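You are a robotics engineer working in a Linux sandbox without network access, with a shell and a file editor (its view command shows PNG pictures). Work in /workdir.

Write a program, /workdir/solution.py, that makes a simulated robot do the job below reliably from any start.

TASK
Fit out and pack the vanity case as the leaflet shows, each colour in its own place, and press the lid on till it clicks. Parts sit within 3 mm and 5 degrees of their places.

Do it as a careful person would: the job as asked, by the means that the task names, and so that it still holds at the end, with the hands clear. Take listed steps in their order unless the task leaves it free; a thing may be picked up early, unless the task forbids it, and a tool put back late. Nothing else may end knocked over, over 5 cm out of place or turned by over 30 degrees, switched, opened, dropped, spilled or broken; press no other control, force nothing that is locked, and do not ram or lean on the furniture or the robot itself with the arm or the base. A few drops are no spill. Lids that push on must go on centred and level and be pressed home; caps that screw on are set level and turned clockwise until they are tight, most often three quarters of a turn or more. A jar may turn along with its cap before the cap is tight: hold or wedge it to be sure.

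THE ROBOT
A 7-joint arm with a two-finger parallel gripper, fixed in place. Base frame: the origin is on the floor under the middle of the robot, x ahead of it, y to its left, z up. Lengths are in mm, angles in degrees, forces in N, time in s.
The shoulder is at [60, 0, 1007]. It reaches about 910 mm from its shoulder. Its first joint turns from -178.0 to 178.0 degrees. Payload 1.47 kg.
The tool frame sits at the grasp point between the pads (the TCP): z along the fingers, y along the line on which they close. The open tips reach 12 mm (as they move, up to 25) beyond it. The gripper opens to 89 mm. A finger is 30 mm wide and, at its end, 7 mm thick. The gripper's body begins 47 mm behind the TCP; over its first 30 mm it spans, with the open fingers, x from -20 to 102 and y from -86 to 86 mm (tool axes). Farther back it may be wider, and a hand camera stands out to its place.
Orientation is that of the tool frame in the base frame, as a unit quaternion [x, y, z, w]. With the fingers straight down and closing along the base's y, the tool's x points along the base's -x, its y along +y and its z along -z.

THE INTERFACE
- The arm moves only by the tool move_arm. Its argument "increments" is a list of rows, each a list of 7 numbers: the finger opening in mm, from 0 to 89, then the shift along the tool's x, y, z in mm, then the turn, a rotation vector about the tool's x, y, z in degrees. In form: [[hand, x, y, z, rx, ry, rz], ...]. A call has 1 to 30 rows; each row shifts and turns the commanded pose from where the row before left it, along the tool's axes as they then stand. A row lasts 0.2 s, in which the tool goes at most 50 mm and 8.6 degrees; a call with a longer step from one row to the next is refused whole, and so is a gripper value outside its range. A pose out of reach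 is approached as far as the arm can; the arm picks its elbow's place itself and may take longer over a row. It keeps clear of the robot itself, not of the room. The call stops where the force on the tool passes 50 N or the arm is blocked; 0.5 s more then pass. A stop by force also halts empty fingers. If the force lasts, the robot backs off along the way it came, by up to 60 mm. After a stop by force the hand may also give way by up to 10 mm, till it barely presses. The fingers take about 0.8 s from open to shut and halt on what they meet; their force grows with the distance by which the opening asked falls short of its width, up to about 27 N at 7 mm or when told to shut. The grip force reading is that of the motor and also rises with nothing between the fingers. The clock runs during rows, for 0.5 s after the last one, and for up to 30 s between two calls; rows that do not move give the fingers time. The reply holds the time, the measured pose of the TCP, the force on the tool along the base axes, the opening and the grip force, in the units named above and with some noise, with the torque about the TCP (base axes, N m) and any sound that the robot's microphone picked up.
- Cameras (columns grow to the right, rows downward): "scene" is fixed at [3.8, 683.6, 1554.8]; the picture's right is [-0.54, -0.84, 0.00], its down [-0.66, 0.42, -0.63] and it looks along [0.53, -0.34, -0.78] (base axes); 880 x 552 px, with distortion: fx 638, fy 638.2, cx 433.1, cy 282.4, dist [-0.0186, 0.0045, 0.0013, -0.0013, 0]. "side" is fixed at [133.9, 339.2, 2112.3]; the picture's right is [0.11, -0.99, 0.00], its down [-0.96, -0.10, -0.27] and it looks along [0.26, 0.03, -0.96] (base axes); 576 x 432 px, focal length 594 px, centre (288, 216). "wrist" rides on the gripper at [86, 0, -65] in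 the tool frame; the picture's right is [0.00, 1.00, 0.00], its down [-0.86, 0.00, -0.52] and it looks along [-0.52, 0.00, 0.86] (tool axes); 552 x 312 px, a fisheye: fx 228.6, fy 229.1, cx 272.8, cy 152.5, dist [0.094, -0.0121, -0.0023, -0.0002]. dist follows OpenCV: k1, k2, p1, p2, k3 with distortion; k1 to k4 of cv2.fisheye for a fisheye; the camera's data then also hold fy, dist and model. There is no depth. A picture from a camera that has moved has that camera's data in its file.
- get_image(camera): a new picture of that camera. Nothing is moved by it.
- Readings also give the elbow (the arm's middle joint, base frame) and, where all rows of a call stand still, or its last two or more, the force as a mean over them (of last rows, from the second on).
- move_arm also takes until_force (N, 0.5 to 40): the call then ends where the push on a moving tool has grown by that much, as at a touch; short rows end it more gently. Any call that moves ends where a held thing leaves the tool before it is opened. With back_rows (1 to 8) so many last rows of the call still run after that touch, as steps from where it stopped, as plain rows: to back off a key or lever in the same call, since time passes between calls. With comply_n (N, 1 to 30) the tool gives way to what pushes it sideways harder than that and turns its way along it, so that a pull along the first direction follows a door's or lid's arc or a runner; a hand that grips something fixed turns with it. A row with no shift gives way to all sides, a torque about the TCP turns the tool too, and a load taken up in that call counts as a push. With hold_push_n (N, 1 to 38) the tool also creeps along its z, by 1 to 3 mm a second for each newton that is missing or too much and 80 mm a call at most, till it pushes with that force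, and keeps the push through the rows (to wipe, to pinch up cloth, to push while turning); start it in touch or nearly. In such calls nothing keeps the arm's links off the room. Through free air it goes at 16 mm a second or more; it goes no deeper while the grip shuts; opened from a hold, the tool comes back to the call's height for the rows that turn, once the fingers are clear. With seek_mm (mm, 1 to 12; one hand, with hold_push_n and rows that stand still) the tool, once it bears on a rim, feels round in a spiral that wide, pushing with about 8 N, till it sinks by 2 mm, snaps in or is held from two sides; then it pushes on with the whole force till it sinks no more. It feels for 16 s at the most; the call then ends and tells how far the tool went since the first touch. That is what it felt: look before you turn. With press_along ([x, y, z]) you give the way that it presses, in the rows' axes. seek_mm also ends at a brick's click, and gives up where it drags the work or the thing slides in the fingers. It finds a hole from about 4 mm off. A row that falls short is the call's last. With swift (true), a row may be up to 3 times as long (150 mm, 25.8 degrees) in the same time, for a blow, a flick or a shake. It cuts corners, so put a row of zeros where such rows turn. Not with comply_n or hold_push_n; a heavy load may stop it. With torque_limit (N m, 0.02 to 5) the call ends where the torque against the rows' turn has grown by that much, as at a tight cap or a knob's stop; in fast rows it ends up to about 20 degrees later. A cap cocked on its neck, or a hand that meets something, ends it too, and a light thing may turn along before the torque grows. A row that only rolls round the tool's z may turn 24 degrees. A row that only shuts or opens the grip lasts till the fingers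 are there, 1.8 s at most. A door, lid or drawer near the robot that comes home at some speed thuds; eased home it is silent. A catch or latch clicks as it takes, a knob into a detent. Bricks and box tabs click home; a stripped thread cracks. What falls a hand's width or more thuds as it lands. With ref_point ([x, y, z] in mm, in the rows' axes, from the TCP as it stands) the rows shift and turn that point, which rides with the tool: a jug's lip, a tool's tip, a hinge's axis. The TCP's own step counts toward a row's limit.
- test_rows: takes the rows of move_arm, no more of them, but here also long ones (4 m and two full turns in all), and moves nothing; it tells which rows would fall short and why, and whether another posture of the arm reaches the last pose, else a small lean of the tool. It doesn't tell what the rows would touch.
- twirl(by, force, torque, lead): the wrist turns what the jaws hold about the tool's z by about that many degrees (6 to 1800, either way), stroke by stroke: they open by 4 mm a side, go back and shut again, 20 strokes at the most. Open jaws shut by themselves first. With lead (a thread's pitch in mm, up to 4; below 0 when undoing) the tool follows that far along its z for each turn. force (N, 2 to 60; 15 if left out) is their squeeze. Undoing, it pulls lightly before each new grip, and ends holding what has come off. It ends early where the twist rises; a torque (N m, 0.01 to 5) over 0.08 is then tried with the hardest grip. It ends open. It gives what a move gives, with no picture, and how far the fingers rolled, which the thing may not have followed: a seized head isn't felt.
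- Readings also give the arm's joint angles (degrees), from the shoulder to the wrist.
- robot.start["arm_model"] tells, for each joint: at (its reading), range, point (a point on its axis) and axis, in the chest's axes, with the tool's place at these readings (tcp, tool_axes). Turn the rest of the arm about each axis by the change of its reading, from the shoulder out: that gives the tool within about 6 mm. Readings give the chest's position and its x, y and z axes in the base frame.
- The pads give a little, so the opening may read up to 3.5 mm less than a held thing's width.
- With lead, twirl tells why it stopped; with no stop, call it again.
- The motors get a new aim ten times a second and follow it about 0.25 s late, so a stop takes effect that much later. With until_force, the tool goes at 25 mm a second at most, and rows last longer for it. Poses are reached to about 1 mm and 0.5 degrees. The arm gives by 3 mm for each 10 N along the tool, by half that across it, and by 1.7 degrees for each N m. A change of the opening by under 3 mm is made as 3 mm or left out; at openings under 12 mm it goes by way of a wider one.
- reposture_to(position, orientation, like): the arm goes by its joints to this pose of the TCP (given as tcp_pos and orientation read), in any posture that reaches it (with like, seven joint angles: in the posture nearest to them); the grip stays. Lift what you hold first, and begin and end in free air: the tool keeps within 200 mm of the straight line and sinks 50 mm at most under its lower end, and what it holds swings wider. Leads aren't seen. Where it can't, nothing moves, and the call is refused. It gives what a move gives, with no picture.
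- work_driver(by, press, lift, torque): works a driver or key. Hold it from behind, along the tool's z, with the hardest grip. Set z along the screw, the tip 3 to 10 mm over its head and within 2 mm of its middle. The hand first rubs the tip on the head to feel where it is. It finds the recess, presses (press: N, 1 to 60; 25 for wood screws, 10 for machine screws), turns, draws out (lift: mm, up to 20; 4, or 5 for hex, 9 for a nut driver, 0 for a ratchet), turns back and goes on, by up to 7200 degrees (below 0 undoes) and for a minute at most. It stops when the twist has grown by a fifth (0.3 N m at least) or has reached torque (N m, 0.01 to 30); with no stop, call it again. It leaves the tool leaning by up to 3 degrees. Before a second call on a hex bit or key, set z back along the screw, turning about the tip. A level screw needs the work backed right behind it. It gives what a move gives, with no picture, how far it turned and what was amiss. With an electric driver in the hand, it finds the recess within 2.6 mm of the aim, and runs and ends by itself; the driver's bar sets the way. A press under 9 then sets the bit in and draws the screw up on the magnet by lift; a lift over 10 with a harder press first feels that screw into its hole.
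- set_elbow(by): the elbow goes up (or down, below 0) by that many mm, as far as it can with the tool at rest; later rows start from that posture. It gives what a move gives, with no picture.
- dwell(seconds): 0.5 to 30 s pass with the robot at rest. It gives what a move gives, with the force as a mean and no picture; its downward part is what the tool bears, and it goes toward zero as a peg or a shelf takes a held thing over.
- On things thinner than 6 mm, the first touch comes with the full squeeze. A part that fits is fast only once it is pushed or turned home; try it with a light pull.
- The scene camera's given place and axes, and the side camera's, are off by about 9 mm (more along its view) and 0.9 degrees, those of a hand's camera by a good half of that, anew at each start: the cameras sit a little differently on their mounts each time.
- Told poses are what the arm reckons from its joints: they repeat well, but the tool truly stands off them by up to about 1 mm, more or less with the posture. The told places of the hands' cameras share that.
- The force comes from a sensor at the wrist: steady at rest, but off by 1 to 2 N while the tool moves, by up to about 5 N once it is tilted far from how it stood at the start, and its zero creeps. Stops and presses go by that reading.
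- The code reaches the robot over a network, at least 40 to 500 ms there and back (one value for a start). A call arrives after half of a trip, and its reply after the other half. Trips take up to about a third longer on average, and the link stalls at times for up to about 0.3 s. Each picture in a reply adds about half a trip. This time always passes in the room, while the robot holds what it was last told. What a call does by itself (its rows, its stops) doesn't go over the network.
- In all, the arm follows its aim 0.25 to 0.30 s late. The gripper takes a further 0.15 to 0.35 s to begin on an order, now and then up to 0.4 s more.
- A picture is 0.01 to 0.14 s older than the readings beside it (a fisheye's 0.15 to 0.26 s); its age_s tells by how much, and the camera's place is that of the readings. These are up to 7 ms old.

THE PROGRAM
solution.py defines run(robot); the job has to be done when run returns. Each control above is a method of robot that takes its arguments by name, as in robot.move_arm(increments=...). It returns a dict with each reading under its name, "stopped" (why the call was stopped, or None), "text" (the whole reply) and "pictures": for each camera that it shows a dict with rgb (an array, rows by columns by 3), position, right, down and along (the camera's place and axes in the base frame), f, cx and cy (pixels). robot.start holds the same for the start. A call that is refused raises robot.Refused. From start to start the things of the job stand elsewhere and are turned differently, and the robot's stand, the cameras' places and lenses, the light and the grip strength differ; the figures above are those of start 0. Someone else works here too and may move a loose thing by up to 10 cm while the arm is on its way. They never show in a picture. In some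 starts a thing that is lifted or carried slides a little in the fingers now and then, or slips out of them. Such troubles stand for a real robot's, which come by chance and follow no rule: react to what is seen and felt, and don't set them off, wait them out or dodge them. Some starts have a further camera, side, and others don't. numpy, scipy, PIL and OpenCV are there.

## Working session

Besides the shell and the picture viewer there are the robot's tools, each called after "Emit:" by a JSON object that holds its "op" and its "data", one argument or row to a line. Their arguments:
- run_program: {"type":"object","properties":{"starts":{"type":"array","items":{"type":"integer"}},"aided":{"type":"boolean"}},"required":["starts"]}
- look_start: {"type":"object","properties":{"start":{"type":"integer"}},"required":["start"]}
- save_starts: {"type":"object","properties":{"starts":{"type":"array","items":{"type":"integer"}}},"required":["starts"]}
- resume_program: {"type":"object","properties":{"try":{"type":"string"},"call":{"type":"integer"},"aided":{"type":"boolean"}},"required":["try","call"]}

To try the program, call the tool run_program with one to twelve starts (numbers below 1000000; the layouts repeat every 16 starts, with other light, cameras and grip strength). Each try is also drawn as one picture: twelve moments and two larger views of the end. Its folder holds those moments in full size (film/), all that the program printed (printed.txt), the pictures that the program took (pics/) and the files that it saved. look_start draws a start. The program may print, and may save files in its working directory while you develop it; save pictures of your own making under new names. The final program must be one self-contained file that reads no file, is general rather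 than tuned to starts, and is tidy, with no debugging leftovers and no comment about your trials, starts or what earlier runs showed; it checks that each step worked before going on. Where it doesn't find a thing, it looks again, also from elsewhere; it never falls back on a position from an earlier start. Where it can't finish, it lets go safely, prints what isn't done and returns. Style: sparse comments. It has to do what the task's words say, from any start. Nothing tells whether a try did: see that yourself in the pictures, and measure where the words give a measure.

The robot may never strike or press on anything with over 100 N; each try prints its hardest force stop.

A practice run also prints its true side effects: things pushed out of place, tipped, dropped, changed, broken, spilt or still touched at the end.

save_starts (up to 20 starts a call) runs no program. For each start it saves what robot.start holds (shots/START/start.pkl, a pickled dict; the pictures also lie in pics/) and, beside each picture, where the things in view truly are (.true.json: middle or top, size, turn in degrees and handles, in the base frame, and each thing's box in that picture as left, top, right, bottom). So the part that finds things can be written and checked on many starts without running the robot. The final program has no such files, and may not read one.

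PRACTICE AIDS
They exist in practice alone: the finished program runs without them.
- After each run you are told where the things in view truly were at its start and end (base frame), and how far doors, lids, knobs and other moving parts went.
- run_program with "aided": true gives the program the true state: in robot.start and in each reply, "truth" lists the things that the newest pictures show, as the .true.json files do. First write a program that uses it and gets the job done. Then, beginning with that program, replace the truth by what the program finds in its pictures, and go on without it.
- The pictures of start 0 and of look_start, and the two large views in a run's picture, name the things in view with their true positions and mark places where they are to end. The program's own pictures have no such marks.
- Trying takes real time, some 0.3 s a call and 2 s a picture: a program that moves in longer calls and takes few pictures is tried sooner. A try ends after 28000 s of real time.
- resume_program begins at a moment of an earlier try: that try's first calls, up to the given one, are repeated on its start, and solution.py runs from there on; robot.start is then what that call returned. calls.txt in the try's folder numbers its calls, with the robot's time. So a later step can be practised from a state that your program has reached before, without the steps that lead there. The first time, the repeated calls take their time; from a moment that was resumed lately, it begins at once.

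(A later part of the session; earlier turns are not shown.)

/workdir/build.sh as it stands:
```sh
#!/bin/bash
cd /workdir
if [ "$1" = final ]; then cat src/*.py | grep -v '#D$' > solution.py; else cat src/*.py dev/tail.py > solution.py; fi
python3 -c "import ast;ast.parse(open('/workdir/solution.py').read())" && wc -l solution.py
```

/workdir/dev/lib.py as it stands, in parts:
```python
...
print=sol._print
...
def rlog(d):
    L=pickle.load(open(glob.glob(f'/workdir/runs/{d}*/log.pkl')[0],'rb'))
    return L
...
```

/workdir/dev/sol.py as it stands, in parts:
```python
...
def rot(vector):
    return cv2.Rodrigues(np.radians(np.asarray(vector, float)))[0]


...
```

```bash
cd /workdir; sed -n 1,24p runs/028_start82/notes.txt | cut -c1-200; echo ...; sed -n '150,226p;256,290p' runs/028_start82/notes.txt | cut -c1-200
```

```text
  10.3 p0   case guess 1.57
  10.3 p0   contorted [-85.8  -8.4 106.4 121.5  15.3  31.7 -10.8]
  17.4 p0   straightened [ 18.8  -5.2   3.3 100.9   0.1  84.4   0. ]
  31.5 p3   calibrated [-2.44 -1.63 -5.23 -0.64  0.61 -0.26] 0.79 [670.47 245.02 757.33]
  54.8 p10  locate long divider [1.36] err [0.7 1.1 0.4] yaw -0 tilt 0
  54.8 p10  locate left short divider [1.42] err [0.1 0.7 0.4] yaw -0 tilt 0
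  54.8 p10  locate right short divider [1.51] err [0.1 0.9 0.9] yaw -0 tilt 0
  54.8 p10  locate green pot [1.12 0.55 0.25] err [-0.3  2.   0.3] yaw 51 tilt 0
  54.8 p10  locate blue pot [1.35 0.86 0.4 ] err [-0.7  2.  -0.1] yaw -89 tilt 0
  54.8 p10  locate yellow pot [1.22 0.53 0.52] err [-0.3  1.9  0.6] yaw -86 tilt 0
  54.8 p10  locate red bottle [1.31 0.52 0.48] err [0.5 1.8 0.5] yaw 13 tilt 0
  54.8 p10  locate purple bottle [1.27 1.26 1.26] err [0.1 1.9 0.4] yaw -132 tilt 0
  54.8 p10  locate teal bottle [1.19 0.53] err [-0.6  1.1  0.7] yaw 172 tilt 0
  54.8 p10  locate lid [1.33 1.33 1.32] err [ 0.8  0.3 -0.9] yaw 180 tilt 0
  54.8 p10  locate tray [1.39 0.82 0.28] err [-0.2  1.7 -0.3] yaw -0 tilt 0
  54.8 p10  locate compact [1.64 0.3  0.25] err [ 0.4  0.2 -0.1] yaw 116 tilt 0
  54.8 p10  locate orange lipstick [1.27 1.21 0.2 ] err [0.5 0.7 0.9] yaw 1 tilt 0
  54.8 p10  locate black lipstick [1.17 0.66 0.42] err [-0.8  0.8  1.4] yaw 0 tilt 0
  54.8 p10  locate silver lipstick [0.96 0.95 0.5 ] err [-0.2  0.6 -0.2] yaw -0 tilt 90
  54.8 p10  silver, black [ 0.35 -0.75]
  54.8 p10  plan 2.25 (1.00 1.25 0.00 21 14)
  87.5 p11  recheck long divider 1.75 0.83 91 0.51 err [0.8 0.8 0.4] yaw -0 tilt 0
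  94.7 p11  take long divider 2.90 [ 0.51  0.35 -0.12] [-0.3  0.1  0.1] [-15.  32.  35. 108. -25.  47.  79.]
 103.0 p12  case 0.81 194 [-0.06 -0.71  0.  ] -0.14
...
 674.4 p67  audit left short divider 1.37 0.35 [ 0.03 -0.1   0.32]
 674.4 p67  audit right short divider 1.43 0.19 [ 0.04 -0.1   0.45]
 674.4 p67  audit red bottle 1.31 0.28 [ 0.37  0.34 -0.01]
 674.4 p67  audit purple bottle 1.17 0.18 [ 0.58  1.52 -0.01]
 674.4 p67  audit teal bottle 1.34 0.41 [ 0.12 -0.41 -0.01]
 674.4 p67  audit green pot 1.08 0.28 [-0.1   1.91  0.06]
 674.4 p67  audit blue pot 1.13 0.14 [ 0.11 -0.09  0.06]
 674.4 p67  audit yellow pot 1.16 0.26 [ 1.48  0.19 -0.01]
 674.4 p67  plan 0.00 (0.00 0.00 0.00 26 17)
 680.3 p68  recheck tray 1.45 0.77 514 1.68 err [ 0.8  2.1 -0.1] yaw -0 tilt 0
 687.4 p68  take tray 8.00 [0.26 0.1  0.82] [ 0.2 -1.1  0.2] [ 13.  52.  44.  83. -38.  61.  20.]
 687.4 p69  in hand 1.26 1.26 0.60 445 [-0.1   0.15  0.37] [ 0.2  -0.09 -0.04] 8.00 err [1.  2.3 0.5] yaw -0 tilt 0
 697.7 p70  in hand 1.36 1.36 0.69 445 [-0.17  0.15  0.35] [-0.04 -0.19  0.06] 8.00 err [ 0.8  1.6 -0.3] yaw -1 tilt 0
 697.7 p70  case 0.74 44 [0.68 1.1  0.  ] -0.06
 708.5 p70  feel -1 False -0.02 [0.57 0.   1.7 ] [-0.12 -0.18 -0.07]
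 717.9 p72  case 0.49 77 [2.76 1.22 0.  ] -0.03
 717.9 p72  inspect tray 0.82 1.44 1028 [-2.83  0.11  0.48] [2.83 0.29] err [0.4 1.6 0.6] yaw 0 tilt 0
 717.9 p72  nudge 0.00
 727.4 p72  take tray 8.00 [-0.12  0.39  0.44] [ 0.4 -0.9 -0.8] [ -4.  51.  42.  70. -33.  71.  -7.]
 727.4 p73  in hand 1.27 1.27 0.60 444 [-0.37  0.12 -0.07] [ 0.22  0.25 -0.11] 8.00 err [1.  2.  0.6] yaw -0 tilt 0
 731.4 p73  feel -1 False 0.61 [-2.89 -2.34  3.2 ] [-0.13  0.05 -0.02]
 741.1 p75  case 0.60 82 [2.74 2.05 0.  ] -0.06
 741.1 p75  inspect tray 0.49 1.09 1023 [-1.24 -0.88 -0.69] [1.48 0.78] err [ 1.4  2.2 -0.6] yaw 0 tilt 0
 741.1 p75  PRINT tray: in place
 741.1 p75  plan 5.81 (1.80 1.65 2.36 89 78)
 751.0 p76  recheck silver lipstick 1.31 0.61 188 0.57 err [-0.   0.7 -0.2] yaw 0 tilt 90
 759.2 p76  take silver lipstick 73.90 [-0.28 -0.04  0.4 ] [ 0.3 -1.  -0.2] [-23.  27.  19. 120. -11.  33. 143.]
 759.2 p77  in hand 0.75 0.75 0.31 238 [-0.19  0.04 -0.03] [-0.02  0.18  0.02] 73.90 err [0.1 0.6 0.1] yaw 0 tilt 90
 775.7 p78  in hand 1.32 1.32 0.62 195 [-0.35  0.29 -0.22] [0.04 2.06 0.05] 73.90 err [ 1.4 -0.8 -0.3] yaw 0 tilt 87
 775.7 p78  case 0.72 484 [ 3.32  1.89 -0.  ] -0.41
 782.6 p78  feel 4 False 4.28 [ 0.78 -0.63 -0.4 ] [0.08 0.11 0.  ]
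 786.5 p78  feel -1 True 0.88 [ 1.13 -0.56  0.2 ] [0.05 0.16 0.  ]
 797.7 p80  case 0.81 425 [2.56 1.68 0.  ] -0.34
 797.7 p80  inspect silver lipstick 0.50 0.98 300 [1.24 3.21 0.05] [3.44 0.03] err [ 1.   2.3 -0.1] yaw -0 tilt 90
 797.7 p80  nudge 5.26
 810.2 p80  take silver lipstick 20.30 [0.22 0.02 0.24] [ 0.6 -0.9  0. ] [  1.  41.  34.  82. -25.  70.  84.]
 810.2 p81  in hand 1.06 1.06 0.49 112 [-0.44 -0.01 -0.02] [-0.01 -0.05  0.01] 20.30 err [ 0.8 -0.1  1. ] yaw -0 tilt 90
 816.2 p81  feel -1 True 0.42 [ 1.2  -0.21  0.1 ] [ 0.02  0.18 -0.02]
 828.6 p83  case 0.81 425 [2.71 1.67 0.  ] -0.34
 828.6 p83  inspect silver lipstick 0.47 0.95 303 [-0.58  2.21  0.07] [2.29 0.21] err [ 1.5  2.  -0. ] yaw 0 tilt 90
 828.6 p83  PRINT silver lipstick: in place
 828.6 p83  plan 0.69 (0.30 0.01 0.38 38 29)
 833.1 p84  recheck orange lipstick 1.56 0.81 137 1.49 err [1.2 1.5 0.9] yaw -0 tilt 0
 840.6 p84  take orange lipstick 20.00 [ 0.45  0.38 -0.25] [ 0.2 -0.9 -0.2] [-19.  61.  38.  62. -33.  69.   3.]
 840.6 p85  in hand 1.17 1.17 0.60 110 [-0.17  0.02 -0.22] [ 0.    0.12 -0.01] 20.00 err [1.7 1.4 0.7] yaw -0 tilt 0
 851.2 p86  in hand 1.26 1.26 0.65 109 [-1.25 -0.05  0.32] [-0.02  1.35 -0.03] 20.00 err [1.5 0.8 1. ] yaw -0 tilt 3
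 851.2 p86  case 0.76 321 [2.59 0.7  0.01] -0.38
 857.9 p86  feel 4 False 4.65 [ 0.64 -0.49 -0.5 ] [0.07 0.09 0.  ]
 861.4 p86  feel -1 True 1.85 [ 0.64 -0.35  0.2 ] [0.04 0.16 0.  ]
 873.8 p88  case 0.80 525 [2.61 1.63 0.  ] -0.33
 873.8 p88  inspect orange lipstick 0.61 1.18 298 [-1.72  1.2   0.04] [2.1  0.02] err [ 1.1  1.1 -0.1] yaw -0 tilt 0
 873.8 p88  nudge 2.58
 886.1 p88  take orange lipstick 20.00 [ 0.28 -0.52 -0.08] [ 0.4 -1.   0.1] [  4.  44.  33.  78. -25.  65.  85.]
 886.1 p89  in hand 1.30 1.30 0.69 100 [ 0.29  0.01 -0.01] [-0.   -0.03 -0.  ] 20.00 err [0.8 0.2 0. ] yaw -0 tilt 0
 891.0 p89  feel -1 False -0.07 [ 0.85 -0.7   2.2 ] [ 0.05  0.13 -0.01]
 903.4 p91  case 0.80 524 [2.62 1.76 0.  ] -0.35
 903.4 p91  inspect orange lipstick 0.59 1.14 311 [0.41 1.28 0.03] [1.34 0.32] err [ 1.1  0.6 -0.1] yaw -0 tilt 0
 903.4 p91  PRINT orange lipstick: in place
 903.4 p91  plan 2.30 (0.30 0.07 1.92 38 24)
 910.7 p92  recheck black lipstick 1.46 0.80 134 2.45 err [ 1.  -0.4  1.4] yaw -0 tilt 0
 918.2 p92  take black lipstick 20.00 [-0.75 -0.32  0.54] [ 0.3 -1.  -0.1] [-24.  46.  23.  83. -20.  54. 104.]
 918.2 p93  in hand 1.04 1.04 0.50 108 [ 0.3   0.06 -0.16] [-0.    0.21 -0.04] 20.00 err [ 0.3 -0.7  1.5] yaw -0 tilt 0
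 929.9 p94  in hand 1.30 1.30 0.71 110 [-0.4   0.06  1.6 ] [-0.    0.14  0.07] 20.00 err [0.1 0.  0.1] yaw -0 tilt 0
 929.9 p94  case 0.75 339 [2.49 0.49 0.01] -0.40
 936.8 p94  feel 4 False 4.29 [ 0.64 -0.35 -0.4 ] [0.05 0.09 0.  ]
 940.3 p94  feel -1 True 1.49 [ 0.78 -0.63  0.4 ] [0.09 0.15 0.  ]
 952.8 p96  case 0.79 429 [2.38 2.11 0.  ] -0.50
 952.8 p96  inspect black lipstick 0.47 0.93 311 [-0.16 -0.14 -0.03] [0.22 1.03] err [ 1.2  1.3 -0.1] yaw -1 tilt 0
 952.8 p96  PRINT black lipstick: in place
 952.8 p96  plan 2.11 (1 0.40 0.70 74 65)
 958.3 p97  recheck compact 1.39 0.54 103 0.18 err [ 0.5  0.1 -0.1] yaw 116 tilt 0
 966.2 p97  take compact 55.70 [-0.23 -0.33  0.32] [ 0.3 -1.1 -0.2] [-30.  68.  40.  53. -37.  59.  -6.]
 966.2 p98  in hand 0.88 0.88 0.31 146 [ 0.26 -0.02 -0.12] [-0.    0.09 -0.  ] 55.70 err [ 0.1  0.2 -0.9] yaw -79 tilt 0
 977.5 p99  in hand 1.17 1.17 0.51 165 [-0.12  0.05  0.15] [-0.1   3.39 -0.01] 55.70 err [ 1.2  1.  -0.4] yaw -79 tilt 1
 977.5 p99  case 0.79 299 [2.75 1.89 0.  ] -0.54
 987.0 p99  feel -1 True 5.33 [ 0.71 -0.42  0.1 ] [0.06 0.11 0.02]
 990.0 p99  feel -1 True 5.46 [ 0.64 -0.49  0.  ] [0.08 0.1  0.02]
1165.2 p105 case 0.69 311 [ 0.59 -0.5   0.04] -0.77
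1174.2 p105 feel -1 False 0.58 [ 0.57 -0.85  2.5 ] [ 0.02  0.06 -0.03]
1186.0 p107 case 0.75 439 [0.14 0.06 0.04] -0.68
1186.0 p107 inspect compact 0.38 1.02 240 [ 0.84 -0.57  0.41] [1.37 2.3 ] err [0.1 2.1 0.7] yaw 146 tilt 0
1186.0 p107 PRINT compact: in place
1194.4 p110 case 0.73 447 [0.07 0.03 0.04] -0.65
1194.4 p110 audit silver lipstick 1.36 2.21 [1.34 2.52 0.01]
1194.4 p110 audit orange lipstick 1.14 2.14 [1.99 2.29 0.02]
1194.4 p110 audit black lipstick 1.27 2.41 [ 1.09  0.34 -0.08]
1194.4 p110 audit compact 1.12 3.46 [-0.34 -1.04  1.64]
1200.9 p112 case 0.74 435 [-0.   -0.07  0.04] -0.69
1200.9 p112 inspect compact 0.40 1.05 246 [ 0.86 -0.61  0.5 ] [1.4  2.04] err [-0.1  2.   0.8] yaw 146 tilt 0
1200.9 p112 PRINT compact: in place
1200.9 p112 plan 2.43 (0.00 1.21 1.22 30 21)
1206.4 p113 recheck lid 1.41 0.80 544 0.81 err [ 0.3  0.1 -0.7] yaw 180 tilt 0
1213.4 p113 take lid 12.00 [0.68 0.29 0.02] [ 0.8 -1.   0.4] [ -4.  62.  16.  55. -10.  38.  55.]
1213.4 p114 in hand 1.18 1.18 0.63 410 [-0.26 -0.07  0.21] [-0.05 -0.23 -0.  ] 12.00 err [ 0.6 -0.  -0.8] yaw -0 tilt 0
1224.2 p115 in hand 1.06 1.06 0.53 411 [ 0.72 -0.04  1.21] [ 0.32 -0.92  0.06] 12.00 err [ 1.5  0.9 -0.9] yaw 0 tilt 0
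1224.2 p115 case loose 0.00 0
1224.2 p115 case 0.00 0 [-0.   -0.07  0.04] -0.69
1234.6 p115 feel -1 True 10.48 [ 1.56 -0.99  0.6 ] [0.16 0.43 0.12]
1237.6 p115 feel -1 True 10.31 [ 1.27 -0.56  1.9 ] [0.18 0.54 0.1 ]
1237.6 p115 REPLY stopped in row 5: it sank and bears again, or is held from two sides; the commanded pose is now the measured one None 12.00 [661.7 243.  906.1] False
1241.3 p115 seek stopped in row 5: it sank and bears again, or is held from two sides; the commanded pose is now the measured one [ 0.6 -1.4 -0.8]
1242.5 p115 sought 1.53 [2.72 0.47 1.53]
1244.2 p115 bear [-3.  -3.4  3.7] [0.38 0.22 0.1 ] 
1245.5 p115 bear [-2.6 -3.   4.8] [0.41 0.27 0.08] 
1246.8 p115 bear [-0.7 -1.7  4. ] [ 0.13 -0.02  0.07] 
1248.1 p115 bear [-1.  -2.1  5.2] [0.16 0.02 0.09] 
1249.6 p115 bear [-5.  -3.9  9.3] [0.14 0.12 0.09] 
1250.9 p115 bear [-1.6 -1.8  9.7] [0.12 0.16 0.08] 
1252.2 p115 bear [-1.5 -1.8  9.6] [0.12 0.16 0.08] 
1253.5 p115 bear [-2.8 -1.6 11.4] [ 0.08 -0.05 -0.08] 
1255.0 p115 bear [-3.9 -3.7 14. ] [0.09 0.02 0.09] 
1256.3 p115 bear [-2.4 -2.2 14.6] [0.07 0.04 0.06] 
```

```bash
cd /workdir/dev; export OMP_NUM_THREADS=1; cat > t38.py <<'EOF'
from lib import *
run=sys.argv[1]; L=rlog(run)
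R=rot(Z*-45)
for i in map(int,sys.argv[2].split(',')):
    tr={t['name']:t for t in L[i]['truth']}
    print('--',i)
    for n,t in tr.items():
        if any(w in n for w in ('tray','lipstick','compact','vanity case')) : print(n,t['centre'],t['yaw'],((np.array(t['centre'])-L[-1]['bench'][:3,3])@R).round(1))
print([t['name'] for t in L[3]['truth']])
EOF
python3 t38.py 028_start82 67,72,75,96,110; ls ../runs/028_start82
```

```text
-- 67
lift-out tray [509.0, 440.0, 775.0] -45.0 [-252.2   23.8   17.1]
black square lipstick [692.0, -84.0, 768.0] -100.0 [ 247.7 -217.3   10.1]
orange square lipstick [734.0, 24.0, 768.0] 13.0 [ 201.  -111.2   10.1]
silver square lipstick [571.0, -26.0, 750.0] 130.0 [ 121.1 -261.8   -7.9]
bronzer compact [793.0, -131.0, 766.0] 87.0 [ 352.4 -179.1    8.1]
vanity case lid [865.0, 84.0, 793.0] -45.0 [251.3  23.8  35.1]
vanity case [670.0, 245.0, 793.0] -45.0 [-0.5 -0.2 35.1]
-- 72
lift-out tray [670.0, 245.0, 837.0] -45.0 [-0.5 -0.2 79.1]
black square lipstick [692.0, -84.0, 768.0] -100.0 [ 247.7 -217.3   10.1]
orange square lipstick [734.0, 24.0, 768.0] 13.0 [ 201.  -111.2   10.1]
silver square lipstick [571.0, -26.0, 750.0] 130.0 [ 121.1 -261.8   -7.9]
bronzer compact [793.0, -131.0, 766.0] 87.0 [ 352.4 -179.1    8.1]
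vanity case lid [865.0, 84.0, 793.0] -45.0 [251.3  23.8  35.1]
vanity case [670.0, 245.0, 793.0] -45.0 [-0.5 -0.2 35.1]
-- 75
lift-out tray [670.0, 244.0, 837.0] -45.0 [ 0.2 -0.9 79.1]
black square lipstick [692.0, -84.0, 768.0] -100.0 [ 247.7 -217.3   10.1]
orange square lipstick [734.0, 24.0, 768.0] 13.0 [ 201.  -111.2   10.1]
silver square lipstick [571.0, -26.0, 750.0] 130.0 [ 121.1 -261.8   -7.9]
bronzer compact [793.0, -131.0, 766.0] 87.0 [ 352.4 -179.1    8.1]
vanity case lid [865.0, 84.0, 793.0] -45.0 [251.3  23.8  35.1]
vanity case [670.0, 245.0, 793.0] -45.0 [-0.5 -0.2 35.1]
-- 96
lift-out tray [671.0, 244.0, 837.0] -45.0 [ 0.9 -0.2 79.1]
black square lipstick [665.0, 313.0, 834.0] -45.0 [-52.1  44.4  76.1]
orange square lipstick [635.0, 282.0, 834.0] -45.0 [-51.4   1.2  76.1]
silver square lipstick [602.0, 251.0, 834.0] -45.0 [-52.8 -44.   76.1]
bronzer compact [793.0, -131.0, 766.0] 87.0 [ 352.4 -179.1    8.1]
vanity case lid [865.0, 84.0, 793.0] -45.0 [251.3  23.8  35.1]
vanity case [670.0, 245.0, 793.0] -45.0 [-0.5 -0.2 35.1]
-- 110
lift-out tray [667.0, 245.0, 837.0] -45.0 [-2.6 -2.3 79.1]
black square lipstick [663.0, 313.0, 834.0] -45.0 [-53.5  42.9  76.1]
orange square lipstick [633.0, 282.0, 834.0] -45.0 [-52.8  -0.2  76.1]
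silver square lipstick [601.0, 251.0, 834.0] -45.0 [-53.5 -44.7  76.1]
bronzer compact [706.0, 203.0, 832.0] -161.0 [54.7 -4.4 74.1]
vanity case lid [865.0, 84.0, 793.0] -45.0 [251.3  23.8  35.1]
vanity case [668.0, 245.0, 793.0] -45.0 [-1.9 -1.6 35.1]
['long divider', 'short divider', 'short divider', 'red mini polish bottle', 'purple mini polish bottle', 'teal mini polish bottle', 'green travel pot', 'blue travel pot', 'yellow travel pot', 'lift-out tray', 'black square lipstick', 'orange square lipstick', 'silver square lipstick', 'bronzer compact', 'vanity case lid', 'vanity case']
calls.txt
film
film.png
log.pkl
notes.txt
pics
printed.txt
solution.py
```

```bash
cd /workdir; ./build.sh
```

```text
2160 solution.py
```

Emit:
{"op": "run_program", "data": {
  "starts": [96,97,98,99,100,101,102,103,105,106,107,108],
  "aided": true
}}

```text
start 96: the program ran to its end; ended at 890 s after 454 calls; force stops 0; side effects: none; picture: runs/029_start96/film.png
truly, at the start (base frame, mm): long divider middle [549.0, 336.0, 778.0], turned -45.0 degrees; short divider middle [465.0, 363.0, 778.0], turned -45.0 degrees; short divider middle [576.0, 253.0, 778.0], turned -45.0 degrees; red mini polish bottle middle [344.0, 457.0, 785.0], turned -35.0 degrees; purple mini polish bottle middle [301.0, 584.0, 785.0], turned 46.0 degrees; teal mini polish bottle middle [366.0, 559.0, 785.0], turned 15.0 degrees; green travel pot middle [465.0, 283.0, 782.0], turned -152.0 degrees; blue travel pot middle [235.0, 503.0, 782.0], turned 58.0 degrees; yellow travel pot middle [402.0, 337.0, 782.0], turned 87.0 degrees; lift-out tray middle [473.0, 617.0, 775.0], turned -45.0 degrees; black square lipstick middle [648.0, 131.0, 768.0], turned -47.0 degrees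; orange square lipstick middle [688.0, 210.0, 768.0], turned 3.0 degrees; silver square lipstick middle [582.0, 109.0, 750.0], turned -61.0 degrees; bronzer compact middle [742.0, 56.0, 766.0], turned 39.0 degrees; vanity case lid middle [829.0, 261.0, 793.0], turned -45.0 degrees; vanity case work board middle [591.0, 379.0, 755.0], turned -45.0 degrees
truly, at the end (base frame, mm): long divider middle [632.0, 421.0, 783.0], turned -45.0 degrees; short divider middle [608.0, 446.0, 783.0], turned 45.0 degrees; short divider middle [657.0, 397.0, 783.0], turned 45.0 degrees; red mini polish bottle middle [607.0, 497.0, 790.0], turned 50.0 degrees; purple mini polish bottle middle [657.0, 447.0, 790.0], turned 94.0 degrees; teal mini polish bottle middle [706.0, 396.0, 790.0], turned 57.0 degrees; green travel pot middle [558.0, 445.0, 787.0], turned -151.0 degrees; yellow travel pot middle [656.0, 348.0, 787.0], turned 96.0 degrees; lift-out tray middle [632.0, 421.0, 837.0], turned -45.0 degrees; black square lipstick middle [627.0, 489.0, 834.0], turned -45.0 degrees; orange square lipstick middle [595.0, 457.0, 834.0], turned -45.0 degrees; silver square lipstick middle [562.0, 426.0, 834.0], turned -46.0 degrees; bronzer compact middle [670.0, 381.0, 832.0], turned 118.0 degrees; vanity case lid middle [633.0, 421.0, 863.0], turned -45.0 degrees; vanity case middle [633.0, 421.0, 793.0], turned -45.0 degrees; vanity case work board middle [591.0, 379.0, 755.0], turned -45.0 degrees
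blue pot: it has moved
The case is packed and its lid has clicked home.

start 97: the program ran to its end; ended at 941 s after 465 calls; force stops 0; side effects: none; picture: runs/029_start97/film.png
truly, at the start (base frame, mm): long divider middle [513.0, 301.0, 778.0], turned -45.0 degrees; short divider middle [430.0, 328.0, 778.0], turned -45.0 degrees; short divider middle [540.0, 218.0, 778.0], turned -45.0 degrees; red mini polish bottle middle [313.0, 480.0, 785.0], turned 38.0 degrees; purple mini polish bottle middle [406.0, 423.0, 785.0], turned 133.0 degrees; teal mini polish bottle middle [266.0, 554.0, 785.0], turned 176.0 degrees; green travel pot middle [330.0, 393.0, 782.0], turned -45.0 degrees; blue travel pot middle [214.0, 481.0, 782.0], turned -15.0 degrees; yellow travel pot middle [280.0, 443.0, 782.0], turned -45.0 degrees; lift-out tray middle [438.0, 582.0, 775.0], turned -45.0 degrees; black square lipstick middle [428.0, 257.0, 768.0], turned 149.0 degrees; orange square lipstick middle [657.0, 206.0, 768.0], turned -43.0 degrees; silver square lipstick middle [602.0, 83.0, 768.0], turned 35.0 degrees; bronzer compact middle [780.0, 28.0, 759.0], turned 52.0 degrees; vanity case lid middle [794.0, 225.0, 793.0], turned -45.0 degrees
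truly, at the end (base frame, mm): long divider middle [598.0, 386.0, 783.0], turned -45.0 degrees; short divider middle [573.0, 411.0, 783.0], turned 45.0 degrees; short divider middle [622.0, 362.0, 783.0], turned 45.0 degrees; red mini polish bottle middle [572.0, 460.0, 790.0], turned 15.0 degrees; purple mini polish bottle middle [622.0, 411.0, 790.0], turned 112.0 degrees; teal mini polish bottle middle [671.0, 361.0, 790.0], turned 23.0 degrees; green travel pot middle [524.0, 410.0, 787.0], turned 68.0 degrees; blue travel pot middle [573.0, 361.0, 787.0], turned 8.0 degrees; yellow travel pot middle [623.0, 312.0, 787.0], turned -66.0 degrees; lift-out tray middle [597.0, 386.0, 837.0], turned -45.0 degrees; black square lipstick middle [592.0, 454.0, 834.0], turned -45.0 degrees; orange square lipstick middle [561.0, 424.0, 834.0], turned -45.0 degrees; silver square lipstick middle [529.0, 392.0, 834.0], turned -45.0 degrees; bronzer compact middle [637.0, 346.0, 832.0], turned 41.0 degrees; vanity case lid middle [598.0, 386.0, 863.0], turned -45.0 degrees; vanity case middle [598.0, 386.0, 793.0], turned -45.0 degrees
teal bottle: the fingers did not close on it as planned
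The case is packed and its lid has clicked home.

start 98: the program ran to its end; ended at 1116 s after 575 calls; force stops 0; side effects: none; picture: runs/029_start98/film.png
truly, at the start (base frame, mm): long divider middle [584.0, 160.0, 778.0], turned -45.0 degrees; short divider middle [501.0, 187.0, 778.0], turned -45.0 degrees; short divider middle [611.0, 76.0, 778.0], turned -45.0 degrees; red mini polish bottle middle [397.0, 215.0, 785.0], turned 128.0 degrees; purple mini polish bottle middle [304.0, 261.0, 767.0], turned -49.0 degrees; teal mini polish bottle middle [436.0, 178.0, 785.0], turned 147.0 degrees; green travel pot middle [489.0, 141.0, 782.0], turned 114.0 degrees; blue travel pot middle [363.0, 408.0, 782.0], turned 165.0 degrees; yellow travel pot middle [459.0, 323.0, 782.0], turned 65.0 degrees; lift-out tray middle [509.0, 440.0, 775.0], turned -45.0 degrees; black square lipstick middle [692.0, -84.0, 768.0], turned -100.0 degrees; orange square lipstick middle [734.0, 24.0, 768.0], turned 13.0 degrees; silver square lipstick middle [571.0, -26.0, 750.0], turned 130.0 degrees; bronzer compact middle [793.0, -131.0, 766.0], turned 87.0 degrees; vanity case lid middle [865.0, 84.0, 793.0], turned -45.0 degrees
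truly, at the end (base frame, mm): long divider middle [668.0, 244.0, 783.0], turned -45.0 degrees; short divider middle [643.0, 268.0, 783.0], turned 45.0 degrees; short divider middle [693.0, 219.0, 783.0], turned 45.0 degrees; red mini polish bottle middle [643.0, 318.0, 790.0], turned 130.0 degrees; purple mini polish bottle middle [693.0, 268.0, 790.0], turned -29.0 degrees; teal mini polish bottle middle [743.0, 218.0, 790.0], turned 134.0 degrees; green travel pot middle [594.0, 268.0, 787.0], turned 169.0 degrees; blue travel pot middle [645.0, 219.0, 787.0], turned 63.0 degrees; yellow travel pot middle [694.0, 170.0, 787.0], turned 30.0 degrees; lift-out tray middle [669.0, 244.0, 837.0], turned -45.0 degrees; black square lipstick middle [665.0, 311.0, 834.0], turned -46.0 degrees; orange square lipstick middle [633.0, 281.0, 834.0], turned -45.0 degrees; silver square lipstick middle [602.0, 250.0, 834.0], turned -46.0 degrees; bronzer compact middle [710.0, 204.0, 832.0], turned 16.0 degrees; vanity case lid middle [669.0, 244.0, 863.0], turned -45.0 degrees; vanity case middle [669.0, 244.0, 793.0], turned -45.0 degrees
yellow pot: the arm stopped: stopped in row 14: the held thing left the tool; the commanded pose is now the measured one
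yellow pot: the arm stopped: stopped in row 17: the held thing left the tool; the commanded pose is now the measured one
The case is packed and its lid has clicked home.

start 99: the program ran to its end; ended at 1403 s after 629 calls; force stops 0; side effects: none; picture: runs/029_start99/film.png
truly, at the start (base frame, mm): long divider middle [513.0, 231.0, 778.0], turned -45.0 degrees; short divider middle [430.0, 257.0, 778.0], turned -45.0 degrees; short divider middle [540.0, 147.0, 778.0], turned -45.0 degrees; red mini polish bottle middle [380.0, 262.0, 785.0], turned 143.0 degrees; purple mini polish bottle middle [330.0, 347.0, 785.0], turned 34.0 degrees; teal mini polish bottle middle [284.0, 474.0, 785.0], turned -45.0 degrees; green travel pot middle [345.0, 451.0, 782.0], turned 62.0 degrees; blue travel pot middle [175.0, 473.0, 760.0], turned -132.0 degrees; yellow travel pot middle [284.0, 313.0, 782.0], turned -67.0 degrees; lift-out tray middle [438.0, 511.0, 775.0], turned -45.0 degrees; black square lipstick middle [684.0, -75.0, 768.0], turned 168.0 degrees; orange square lipstick middle [541.0, 59.0, 768.0], turned -127.0 degrees; silver square lipstick middle [409.0, 192.0, 768.0], turned -73.0 degrees; bronzer compact middle [773.0, -42.0, 761.0], turned -56.0 degrees; vanity case lid middle [794.0, 155.0, 793.0], turned -45.0 degrees
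truly, at the end (base frame, mm): long divider middle [598.0, 315.0, 783.0], turned -45.0 degrees; short divider middle [573.0, 340.0, 783.0], turned 45.0 degrees; short divider middle [622.0, 291.0, 783.0], turned 45.0 degrees; red mini polish bottle middle [571.0, 391.0, 790.0], turned 64.0 degrees; purple mini polish bottle middle [622.0, 341.0, 790.0], turned -42.0 degrees; teal mini polish bottle middle [671.0, 291.0, 790.0], turned -51.0 degrees; green travel pot middle [524.0, 341.0, 787.0], turned 116.0 degrees; blue travel pot middle [572.0, 292.0, 787.0], turned -119.0 degrees; yellow travel pot middle [621.0, 242.0, 787.0], turned 165.0 degrees; lift-out tray middle [597.0, 315.0, 837.0], turned -45.0 degrees; black square lipstick middle [592.0, 384.0, 834.0], turned -45.0 degrees; orange square lipstick middle [561.0, 353.0, 834.0], turned -45.0 degrees; silver square lipstick middle [529.0, 320.0, 834.0], turned -45.0 degrees; bronzer compact middle [636.0, 274.0, 832.0], turned -54.0 degrees; vanity case lid middle [597.0, 315.0, 863.0], turned -45.0 degrees; vanity case middle [597.0, 315.0, 793.0], turned -45.0 degrees
long divider: the arm stopped: stopped in row 6: the held thing left the tool; the commanded pose is now the measured one
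long divider: it has slid in the fingers
tray: it would not go in
The case is packed and its lid has clicked home.

start 100: the program ran to its end; ended at 1099 s after 559 calls; force stops 0; side effects: none; picture: runs/029_start100/film.png
truly, at the start (base frame, mm): long divider middle [513.0, 301.0, 778.0], turned -45.0 degrees; short divider middle [430.0, 328.0, 778.0], turned -45.0 degrees; short divider middle [540.0, 218.0, 778.0], turned -45.0 degrees; red mini polish bottle middle [345.0, 522.0, 785.0], turned -73.0 degrees; purple mini polish bottle middle [422.0, 443.0, 785.0], turned -101.0 degrees; teal mini polish bottle middle [280.0, 568.0, 785.0], turned -89.0 degrees; green travel pot middle [298.0, 365.0, 782.0], turned 165.0 degrees; blue travel pot middle [168.0, 537.0, 759.0], turned -137.0 degrees; yellow travel pot middle [280.0, 443.0, 782.0], turned -45.0 degrees; lift-out tray middle [438.0, 582.0, 775.0], turned -45.0 degrees; black square lipstick middle [442.0, 272.0, 768.0], turned -47.0 degrees; orange square lipstick middle [519.0, 146.0, 768.0], turned -172.0 degrees; silver square lipstick middle [713.0, 154.0, 768.0], turned 140.0 degrees; bronzer compact middle [651.0, -14.0, 760.0], turned 176.0 degrees; vanity case lid middle [794.0, 225.0, 793.0], turned -45.0 degrees; vanity case middle [598.0, 386.0, 793.0], turned -45.0 degrees
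truly, at the end (base frame, mm): long divider middle [598.0, 385.0, 783.0], turned -45.0 degrees; short divider middle [573.0, 409.0, 783.0], turned -135.0 degrees; short divider middle [622.0, 360.0, 783.0], turned 45.0 degrees; red mini polish bottle middle [574.0, 459.0, 790.0], turned 149.0 degrees; purple mini polish bottle middle [623.0, 409.0, 790.0], turned -33.0 degrees; teal mini polish bottle middle [671.0, 359.0, 790.0], turned -93.0 degrees; green travel pot middle [524.0, 409.0, 787.0], turned -176.0 degrees; blue travel pot middle [574.0, 359.0, 787.0], turned 153.0 degrees; yellow travel pot middle [623.0, 310.0, 787.0], turned -31.0 degrees; lift-out tray middle [597.0, 386.0, 837.0], turned -45.0 degrees; black square lipstick middle [593.0, 453.0, 834.0], turned -45.0 degrees; orange square lipstick middle [561.0, 421.0, 834.0], turned -45.0 degrees; silver square lipstick middle [530.0, 390.0, 834.0], turned -45.0 degrees; bronzer compact middle [635.0, 346.0, 832.0], turned -169.0 degrees; vanity case lid middle [598.0, 385.0, 863.0], turned -45.0 degrees; vanity case middle [598.0, 385.0, 793.0], turned -45.0 degrees
long divider: it has slid in the fingers
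The case is packed and its lid has clicked home.

start 101: the program ran to its end; ended at 922 s after 445 calls; force stops 0; side effects: none; picture: runs/029_start101/film.png
truly, at the start (base frame, mm): long divider middle [443.0, 160.0, 778.0], turned -45.0 degrees; short divider middle [359.0, 187.0, 778.0], turned -45.0 degrees; short divider middle [470.0, 76.0, 778.0], turned -45.0 degrees; red mini polish bottle middle [293.0, 184.0, 785.0], turned 39.0 degrees; purple mini polish bottle middle [357.0, 97.0, 785.0], turned 31.0 degrees; teal mini polish bottle middle [298.0, 337.0, 785.0], turned 38.0 degrees; green travel pot middle [259.0, 252.0, 782.0], turned -45.0 degrees; blue travel pot middle [332.0, 266.0, 782.0], turned 127.0 degrees; yellow travel pot middle [209.0, 301.0, 782.0], turned -45.0 degrees; lift-out tray middle [367.0, 440.0, 775.0], turned -45.0 degrees; black square lipstick middle [481.0, -42.0, 766.0], turned 61.0 degrees; orange square lipstick middle [612.0, 25.0, 768.0], turned -43.0 degrees; silver square lipstick middle [554.0, -62.0, 768.0], turned 74.0 degrees; bronzer compact middle [594.0, -144.0, 766.0], turned -68.0 degrees; vanity case lid middle [762.0, 41.0, 793.0], turned -37.0 degrees; purple pyjama shorts middle [180.0, 725.0, 773.0], its own corners (two of the hem, then the upper outer ends) [[140.0, 700.0, 741.0], [238.0, 615.0, 741.0], [311.0, 689.0, 746.0], [225.0, 812.0, 742.0]], the middle of its top edge [248.0, 686.0, 741.0], 18% lying open
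truly, at the end (base frame, mm): long divider middle [527.0, 244.0, 783.0], turned -45.0 degrees; short divider middle [502.0, 269.0, 783.0], turned 45.0 degrees; short divider middle [552.0, 220.0, 783.0], turned 45.0 degrees; red mini polish bottle middle [503.0, 319.0, 790.0], turned -7.0 degrees; purple mini polish bottle middle [552.0, 269.0, 790.0], turned 91.0 degrees; teal mini polish bottle middle [600.0, 220.0, 790.0], turned 48.0 degrees; green travel pot middle [454.0, 270.0, 787.0], turned -27.0 degrees; blue travel pot middle [503.0, 219.0, 787.0], turned 27.0 degrees; yellow travel pot middle [551.0, 171.0, 787.0], turned -127.0 degrees; lift-out tray middle [527.0, 245.0, 837.0], turned -45.0 degrees; black square lipstick middle [522.0, 315.0, 834.0], turned -45.0 degrees; orange square lipstick middle [491.0, 282.0, 834.0], turned -45.0 degrees; silver square lipstick middle [459.0, 251.0, 834.0], turned -45.0 degrees; bronzer compact middle [565.0, 204.0, 832.0], turned -103.0 degrees; vanity case lid middle [527.0, 245.0, 863.0], turned -46.0 degrees; vanity case middle [527.0, 245.0, 793.0], turned -45.0 degrees
The case is packed and its lid has clicked home.

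start 102: the program ran to its end; ended at 1010 s after 466 calls; force stops 0; side effects: none; picture: runs/029_start102/film.png
truly, at the start (base frame, mm): long divider middle [372.0, 230.0, 778.0], turned -45.0 degrees; short divider middle [289.0, 257.0, 778.0], turned -45.0 degrees; short divider middle [399.0, 147.0, 778.0], turned -45.0 degrees; red mini polish bottle middle [20.0, 407.0, 767.0], turned -92.0 degrees; purple mini polish bottle middle [100.0, 373.0, 785.0], turned -167.0 degrees; teal mini polish bottle middle [186.0, 415.0, 785.0], turned 164.0 degrees; green travel pot middle [219.0, 264.0, 782.0], turned -46.0 degrees; blue travel pot middle [44.0, 483.0, 759.0], turned -136.0 degrees; yellow travel pot middle [296.0, 172.0, 782.0], turned -18.0 degrees; lift-out tray middle [296.0, 511.0, 775.0], turned -45.0 degrees; black square lipstick middle [356.0, 106.0, 768.0], turned -145.0 degrees; orange square lipstick middle [548.0, 52.0, 768.0], turned 65.0 degrees; silver square lipstick middle [541.0, -134.0, 750.0], turned 136.0 degrees; bronzer compact middle [597.0, -9.0, 766.0], turned -160.0 degrees; vanity case lid middle [752.0, 123.0, 789.0], turned -133.0 degrees; vanity case middle [457.0, 315.0, 793.0], turned -45.0 degrees
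truly, at the end (base frame, mm): long divider middle [456.0, 314.0, 783.0], turned -45.0 degrees; short divider middle [432.0, 339.0, 783.0], turned -135.0 degrees; short divider middle [481.0, 290.0, 783.0], turned 45.0 degrees; red mini polish bottle middle [432.0, 389.0, 790.0], turned -120.0 degrees; teal mini polish bottle middle [530.0, 290.0, 790.0], turned 171.0 degrees; green travel pot middle [382.0, 340.0, 787.0], turned 54.0 degrees; blue travel pot middle [432.0, 290.0, 787.0], turned -150.0 degrees; yellow travel pot middle [481.0, 241.0, 787.0], turned 31.0 degrees; lift-out tray middle [457.0, 315.0, 837.0], turned -45.0 degrees; black square lipstick middle [452.0, 383.0, 834.0], turned -45.0 degrees; orange square lipstick middle [421.0, 350.0, 834.0], turned -45.0 degrees; silver square lipstick middle [388.0, 319.0, 834.0], turned -45.0 degrees; bronzer compact middle [496.0, 275.0, 832.0], turned -86.0 degrees; vanity case lid middle [457.0, 314.0, 863.0], turned 135.0 degrees; vanity case middle [457.0, 314.0, 793.0], turned -45.0 degrees; vanity case work board middle [414.0, 273.0, 755.0], turned -45.0 degrees
The case is packed and its lid has clicked home.

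start 103: the program ran to its end; ended at 1028 s after 481 calls; force stops 0; side effects: none; picture: runs/029_start103/film.png
truly, at the start (base frame, mm): long divider middle [549.0, 195.0, 778.0], turned -45.0 degrees; short divider middle [465.0, 222.0, 778.0], turned -45.0 degrees; short divider middle [576.0, 112.0, 778.0], turned -45.0 degrees; red mini polish bottle middle [431.0, 135.0, 767.0], turned 121.0 degrees; purple mini polish bottle middle [354.0, 368.0, 785.0], turned 134.0 degrees; teal mini polish bottle middle [313.0, 472.0, 785.0], turned -85.0 degrees; green travel pot middle [452.0, 293.0, 782.0], turned 134.0 degrees; blue travel pot middle [197.0, 415.0, 760.0], turned -133.0 degrees; yellow travel pot middle [366.0, 286.0, 782.0], turned -69.0 degrees; lift-out tray middle [473.0, 476.0, 775.0], turned -45.0 degrees; black square lipstick middle [624.0, -80.0, 750.0], turned 135.0 degrees; orange square lipstick middle [738.0, -147.0, 764.0], turned -40.0 degrees; silver square lipstick middle [727.0, 44.0, 768.0], turned 110.0 degrees; bronzer compact middle [781.0, -86.0, 766.0], turned -13.0 degrees; vanity case lid middle [829.0, 120.0, 793.0], turned -45.0 degrees; vanity case middle [634.0, 280.0, 793.0], turned -45.0 degrees
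truly, at the end (base frame, mm): long divider middle [633.0, 280.0, 783.0], turned -45.0 degrees; short divider middle [609.0, 304.0, 783.0], turned 45.0 degrees; short divider middle [658.0, 255.0, 783.0], turned 45.0 degrees; red mini polish bottle middle [608.0, 353.0, 790.0], turned 106.0 degrees; purple mini polish bottle middle [658.0, 304.0, 790.0], turned 65.0 degrees; teal mini polish bottle middle [707.0, 256.0, 790.0], turned -116.0 degrees; green travel pot middle [560.0, 304.0, 787.0], turned 26.0 degrees; blue travel pot middle [610.0, 254.0, 787.0], turned 116.0 degrees; yellow travel pot middle [659.0, 204.0, 787.0], turned -12.0 degrees; lift-out tray middle [633.0, 280.0, 837.0], turned -45.0 degrees; black square lipstick middle [629.0, 348.0, 834.0], turned -45.0 degrees; orange square lipstick middle [596.0, 317.0, 834.0], turned -45.0 degrees; silver square lipstick middle [564.0, 284.0, 834.0], turned -45.0 degrees; bronzer compact middle [671.0, 241.0, 832.0], turned -35.0 degrees; vanity case lid middle [633.0, 280.0, 863.0], turned -45.0 degrees; vanity case middle [633.0, 280.0, 793.0], turned -45.0 degrees
green pot: it has moved
The case is packed and its lid has clicked home.

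start 105: the program ran to its end; ended at 1102 s after 499 calls; force stops 0; side effects: none; picture: runs/029_start105/film.png
truly, at the start (base frame, mm): long divider middle [549.0, 195.0, 778.0], turned -45.0 degrees; short divider middle [465.0, 222.0, 778.0], turned -45.0 degrees; short divider middle [576.0, 112.0, 778.0], turned -45.0 degrees; red mini polish bottle middle [413.0, 218.0, 785.0], turned 64.0 degrees; purple mini polish bottle middle [477.0, 132.0, 785.0], turned -135.0 degrees; teal mini polish bottle middle [297.0, 295.0, 785.0], turned -176.0 degrees; green travel pot middle [257.0, 482.0, 759.0], turned -134.0 degrees; blue travel pot middle [189.0, 417.0, 759.0], turned 46.0 degrees; yellow travel pot middle [406.0, 346.0, 782.0], turned 10.0 degrees; lift-out tray middle [473.0, 476.0, 775.0], turned -45.0 degrees; black square lipstick middle [614.0, -12.0, 768.0], turned 49.0 degrees; orange square lipstick middle [675.0, -133.0, 750.0], turned -42.0 degrees; silver square lipstick middle [720.0, 44.0, 768.0], turned 134.0 degrees; bronzer compact middle [533.0, 65.0, 766.0], turned -10.0 degrees; vanity case lid middle [829.0, 119.0, 793.0], turned -45.0 degrees
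truly, at the end (base frame, mm): long divider middle [633.0, 280.0, 783.0], turned -45.0 degrees; short divider middle [608.0, 305.0, 783.0], turned 45.0 degrees; short divider middle [658.0, 255.0, 783.0], turned 45.0 degrees; red mini polish bottle middle [608.0, 354.0, 790.0], turned 105.0 degrees; purple mini polish bottle middle [658.0, 304.0, 790.0], turned -175.0 degrees; teal mini polish bottle middle [706.0, 255.0, 790.0], turned 132.0 degrees; green travel pot middle [559.0, 304.0, 787.0], turned 84.0 degrees; blue travel pot middle [609.0, 255.0, 787.0], turned -146.0 degrees; yellow travel pot middle [659.0, 205.0, 787.0], turned -29.0 degrees; lift-out tray middle [633.0, 279.0, 837.0], turned -45.0 degrees; black square lipstick middle [628.0, 348.0, 834.0], turned -46.0 degrees; orange square lipstick middle [598.0, 315.0, 834.0], turned -45.0 degrees; silver square lipstick middle [565.0, 285.0, 834.0], turned -45.0 degrees; bronzer compact middle [673.0, 240.0, 832.0], turned -43.0 degrees; vanity case lid middle [633.0, 279.0, 863.0], turned -45.0 degrees; vanity case middle [633.0, 279.0, 793.0], turned -45.0 degrees
The case is packed and its lid has clicked home.

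start 106: the program ran to its end; ended at 1028 s after 422 calls; force stops 0; side effects: none; picture: runs/029_start106/film.png
truly, at the start (base frame, mm): long divider middle [549.0, 266.0, 778.0], turned -45.0 degrees; short divider middle [465.0, 293.0, 778.0], turned -45.0 degrees; short divider middle [576.0, 182.0, 778.0], turned -45.0 degrees; red mini polish bottle middle [527.0, 514.0, 785.0], turned 31.0 degrees; purple mini polish bottle middle [383.0, 296.0, 785.0], turned -176.0 degrees; teal mini polish bottle middle [319.0, 510.0, 785.0], turned -45.0 degrees; green travel pot middle [371.0, 376.0, 782.0], turned -1.0 degrees; blue travel pot middle [478.0, 468.0, 782.0], turned 99.0 degrees; yellow travel pot middle [271.0, 391.0, 782.0], turned -64.0 degrees; lift-out tray middle [432.0, 613.0, 775.0], turned -138.0 degrees; black square lipstick middle [681.0, 163.0, 768.0], turned 127.0 degrees; orange square lipstick middle [717.0, -50.0, 768.0], turned -66.0 degrees; silver square lipstick middle [548.0, 64.0, 750.0], turned 133.0 degrees; bronzer compact middle [670.0, 36.0, 766.0], turned -132.0 degrees; vanity case lid middle [829.0, 190.0, 793.0], turned -45.0 degrees
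truly, at the end (base frame, mm): long divider middle [633.0, 351.0, 783.0], turned -45.0 degrees; short divider middle [609.0, 375.0, 783.0], turned 45.0 degrees; short divider middle [658.0, 326.0, 783.0], turned 45.0 degrees; red mini polish bottle middle [608.0, 425.0, 790.0], turned 43.0 degrees; purple mini polish bottle middle [657.0, 376.0, 790.0], turned -168.0 degrees; teal mini polish bottle middle [707.0, 327.0, 790.0], turned 4.0 degrees; green travel pot middle [559.0, 376.0, 787.0], turned -43.0 degrees; blue travel pot middle [608.0, 327.0, 787.0], turned 144.0 degrees; yellow travel pot middle [657.0, 277.0, 787.0], turned -154.0 degrees; lift-out tray middle [633.0, 351.0, 837.0], turned -45.0 degrees; black square lipstick middle [628.0, 420.0, 834.0], turned -45.0 degrees; orange square lipstick middle [597.0, 387.0, 834.0], turned -45.0 degrees; silver square lipstick middle [564.0, 358.0, 834.0], turned -45.0 degrees; bronzer compact middle [673.0, 312.0, 832.0], turned -109.0 degrees; vanity case lid middle [633.0, 351.0, 863.0], turned -45.0 degrees; vanity case middle [633.0, 351.0, 793.0], turned -45.0 degrees
The case is packed and its lid has clicked home.

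start 107: the program ran to its end; ended at 1055 s after 493 calls; force stops 0; side effects: none; picture: runs/029_start107/film.png
truly, at the start (base frame, mm): long divider middle [513.0, 301.0, 778.0], turned -45.0 degrees; short divider middle [430.0, 328.0, 778.0], turned -45.0 degrees; short divider middle [540.0, 218.0, 778.0], turned -45.0 degrees; red mini polish bottle middle [415.0, 245.0, 785.0], turned -31.0 degrees; purple mini polish bottle middle [370.0, 487.0, 785.0], turned 120.0 degrees; teal mini polish bottle middle [228.0, 484.0, 785.0], turned 168.0 degrees; green travel pot middle [277.0, 529.0, 782.0], turned -14.0 degrees; blue travel pot middle [392.0, 305.0, 782.0], turned 169.0 degrees; yellow travel pot middle [316.0, 419.0, 782.0], turned -96.0 degrees; lift-out tray middle [438.0, 582.0, 775.0], turned -45.0 degrees; black square lipstick middle [690.0, -28.0, 768.0], turned -49.0 degrees; orange square lipstick middle [467.0, 216.0, 768.0], turned 51.0 degrees; silver square lipstick middle [518.0, 111.0, 750.0], turned 134.0 degrees; bronzer compact middle [656.0, 136.0, 766.0], turned -4.0 degrees; vanity case lid middle [852.0, 177.0, 793.0], turned 128.0 degrees; vanity case work board middle [556.0, 344.0, 755.0], turned -45.0 degrees
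truly, at the end (base frame, mm): long divider middle [598.0, 385.0, 783.0], turned -45.0 degrees; short divider middle [574.0, 410.0, 783.0], turned 45.0 degrees; short divider middle [623.0, 360.0, 783.0], turned 45.0 degrees; red mini polish bottle middle [574.0, 459.0, 790.0], turned -12.0 degrees; purple mini polish bottle middle [624.0, 409.0, 790.0], turned 24.0 degrees; teal mini polish bottle middle [673.0, 361.0, 790.0], turned 160.0 degrees; green travel pot middle [524.0, 409.0, 787.0], turned 20.0 degrees; blue travel pot middle [574.0, 360.0, 787.0], turned -65.0 degrees; yellow travel pot middle [623.0, 311.0, 787.0], turned 154.0 degrees; lift-out tray middle [598.0, 386.0, 837.0], turned -45.0 degrees; black square lipstick middle [594.0, 453.0, 834.0], turned -45.0 degrees; orange square lipstick middle [561.0, 422.0, 834.0], turned -45.0 degrees; silver square lipstick middle [531.0, 389.0, 834.0], turned -44.0 degrees; bronzer compact middle [637.0, 347.0, 832.0], turned -56.0 degrees; vanity case lid middle [598.0, 385.0, 863.0], turned 135.0 degrees; vanity case middle [598.0, 385.0, 793.0], turned -45.0 degrees
The case is packed and its lid has clicked home.

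start 108: the program ran to its end; ended at 949 s after 464 calls; force stops 0; side effects: none; picture: runs/029_start108/film.png
truly, at the start (base frame, mm): long divider middle [584.0, 230.0, 778.0], turned -45.0 degrees; short divider middle [501.0, 257.0, 778.0], turned -45.0 degrees; short divider middle [611.0, 147.0, 778.0], turned -45.0 degrees; red mini polish bottle middle [463.0, 206.0, 785.0], turned 116.0 degrees; purple mini polish bottle middle [471.0, 393.0, 785.0], turned -85.0 degrees; teal mini polish bottle middle [359.0, 458.0, 785.0], turned 6.0 degrees; green travel pot middle [399.0, 404.0, 782.0], turned 55.0 degrees; blue travel pot middle [301.0, 421.0, 782.0], turned -45.0 degrees; yellow travel pot middle [357.0, 313.0, 782.0], turned -90.0 degrees; lift-out tray middle [494.0, 534.0, 775.0], turned -50.0 degrees; black square lipstick middle [618.0, 51.0, 768.0], turned 165.0 degrees; orange square lipstick middle [853.0, -15.0, 768.0], turned -19.0 degrees; silver square lipstick middle [706.0, 14.0, 768.0], turned 87.0 degrees; bronzer compact middle [531.0, 106.0, 760.0], turned 119.0 degrees; vanity case lid middle [865.0, 155.0, 793.0], turned -45.0 degrees; vanity case work board middle [627.0, 273.0, 755.0], turned -45.0 degrees
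truly, at the end (base frame, mm): long divider middle [669.0, 315.0, 783.0], turned -45.0 degrees; short divider middle [644.0, 340.0, 783.0], turned 45.0 degrees; short divider middle [693.0, 290.0, 783.0], turned 45.0 degrees; red mini polish bottle middle [644.0, 390.0, 790.0], turned -149.0 degrees; purple mini polish bottle middle [694.0, 340.0, 790.0], turned -62.0 degrees; teal mini polish bottle middle [744.0, 291.0, 790.0], turned 27.0 degrees; green travel pot middle [594.0, 340.0, 787.0], turned -26.0 degrees; blue travel pot middle [644.0, 290.0, 787.0], turned -83.0 degrees; yellow travel pot middle [694.0, 242.0, 787.0], turned 6.0 degrees; lift-out tray middle [668.0, 315.0, 837.0], turned -45.0 degrees; black square lipstick middle [664.0, 384.0, 834.0], turned -45.0 degrees; orange square lipstick middle [632.0, 352.0, 834.0], turned -46.0 degrees; silver square lipstick middle [601.0, 321.0, 834.0], turned -45.0 degrees; bronzer compact middle [708.0, 276.0, 832.0], turned -151.0 degrees; vanity case lid middle [668.0, 315.0, 863.0], turned -45.0 degrees; vanity case middle [668.0, 315.0, 793.0], turned -45.0 degrees
The case is packed and its lid has clicked home.
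```

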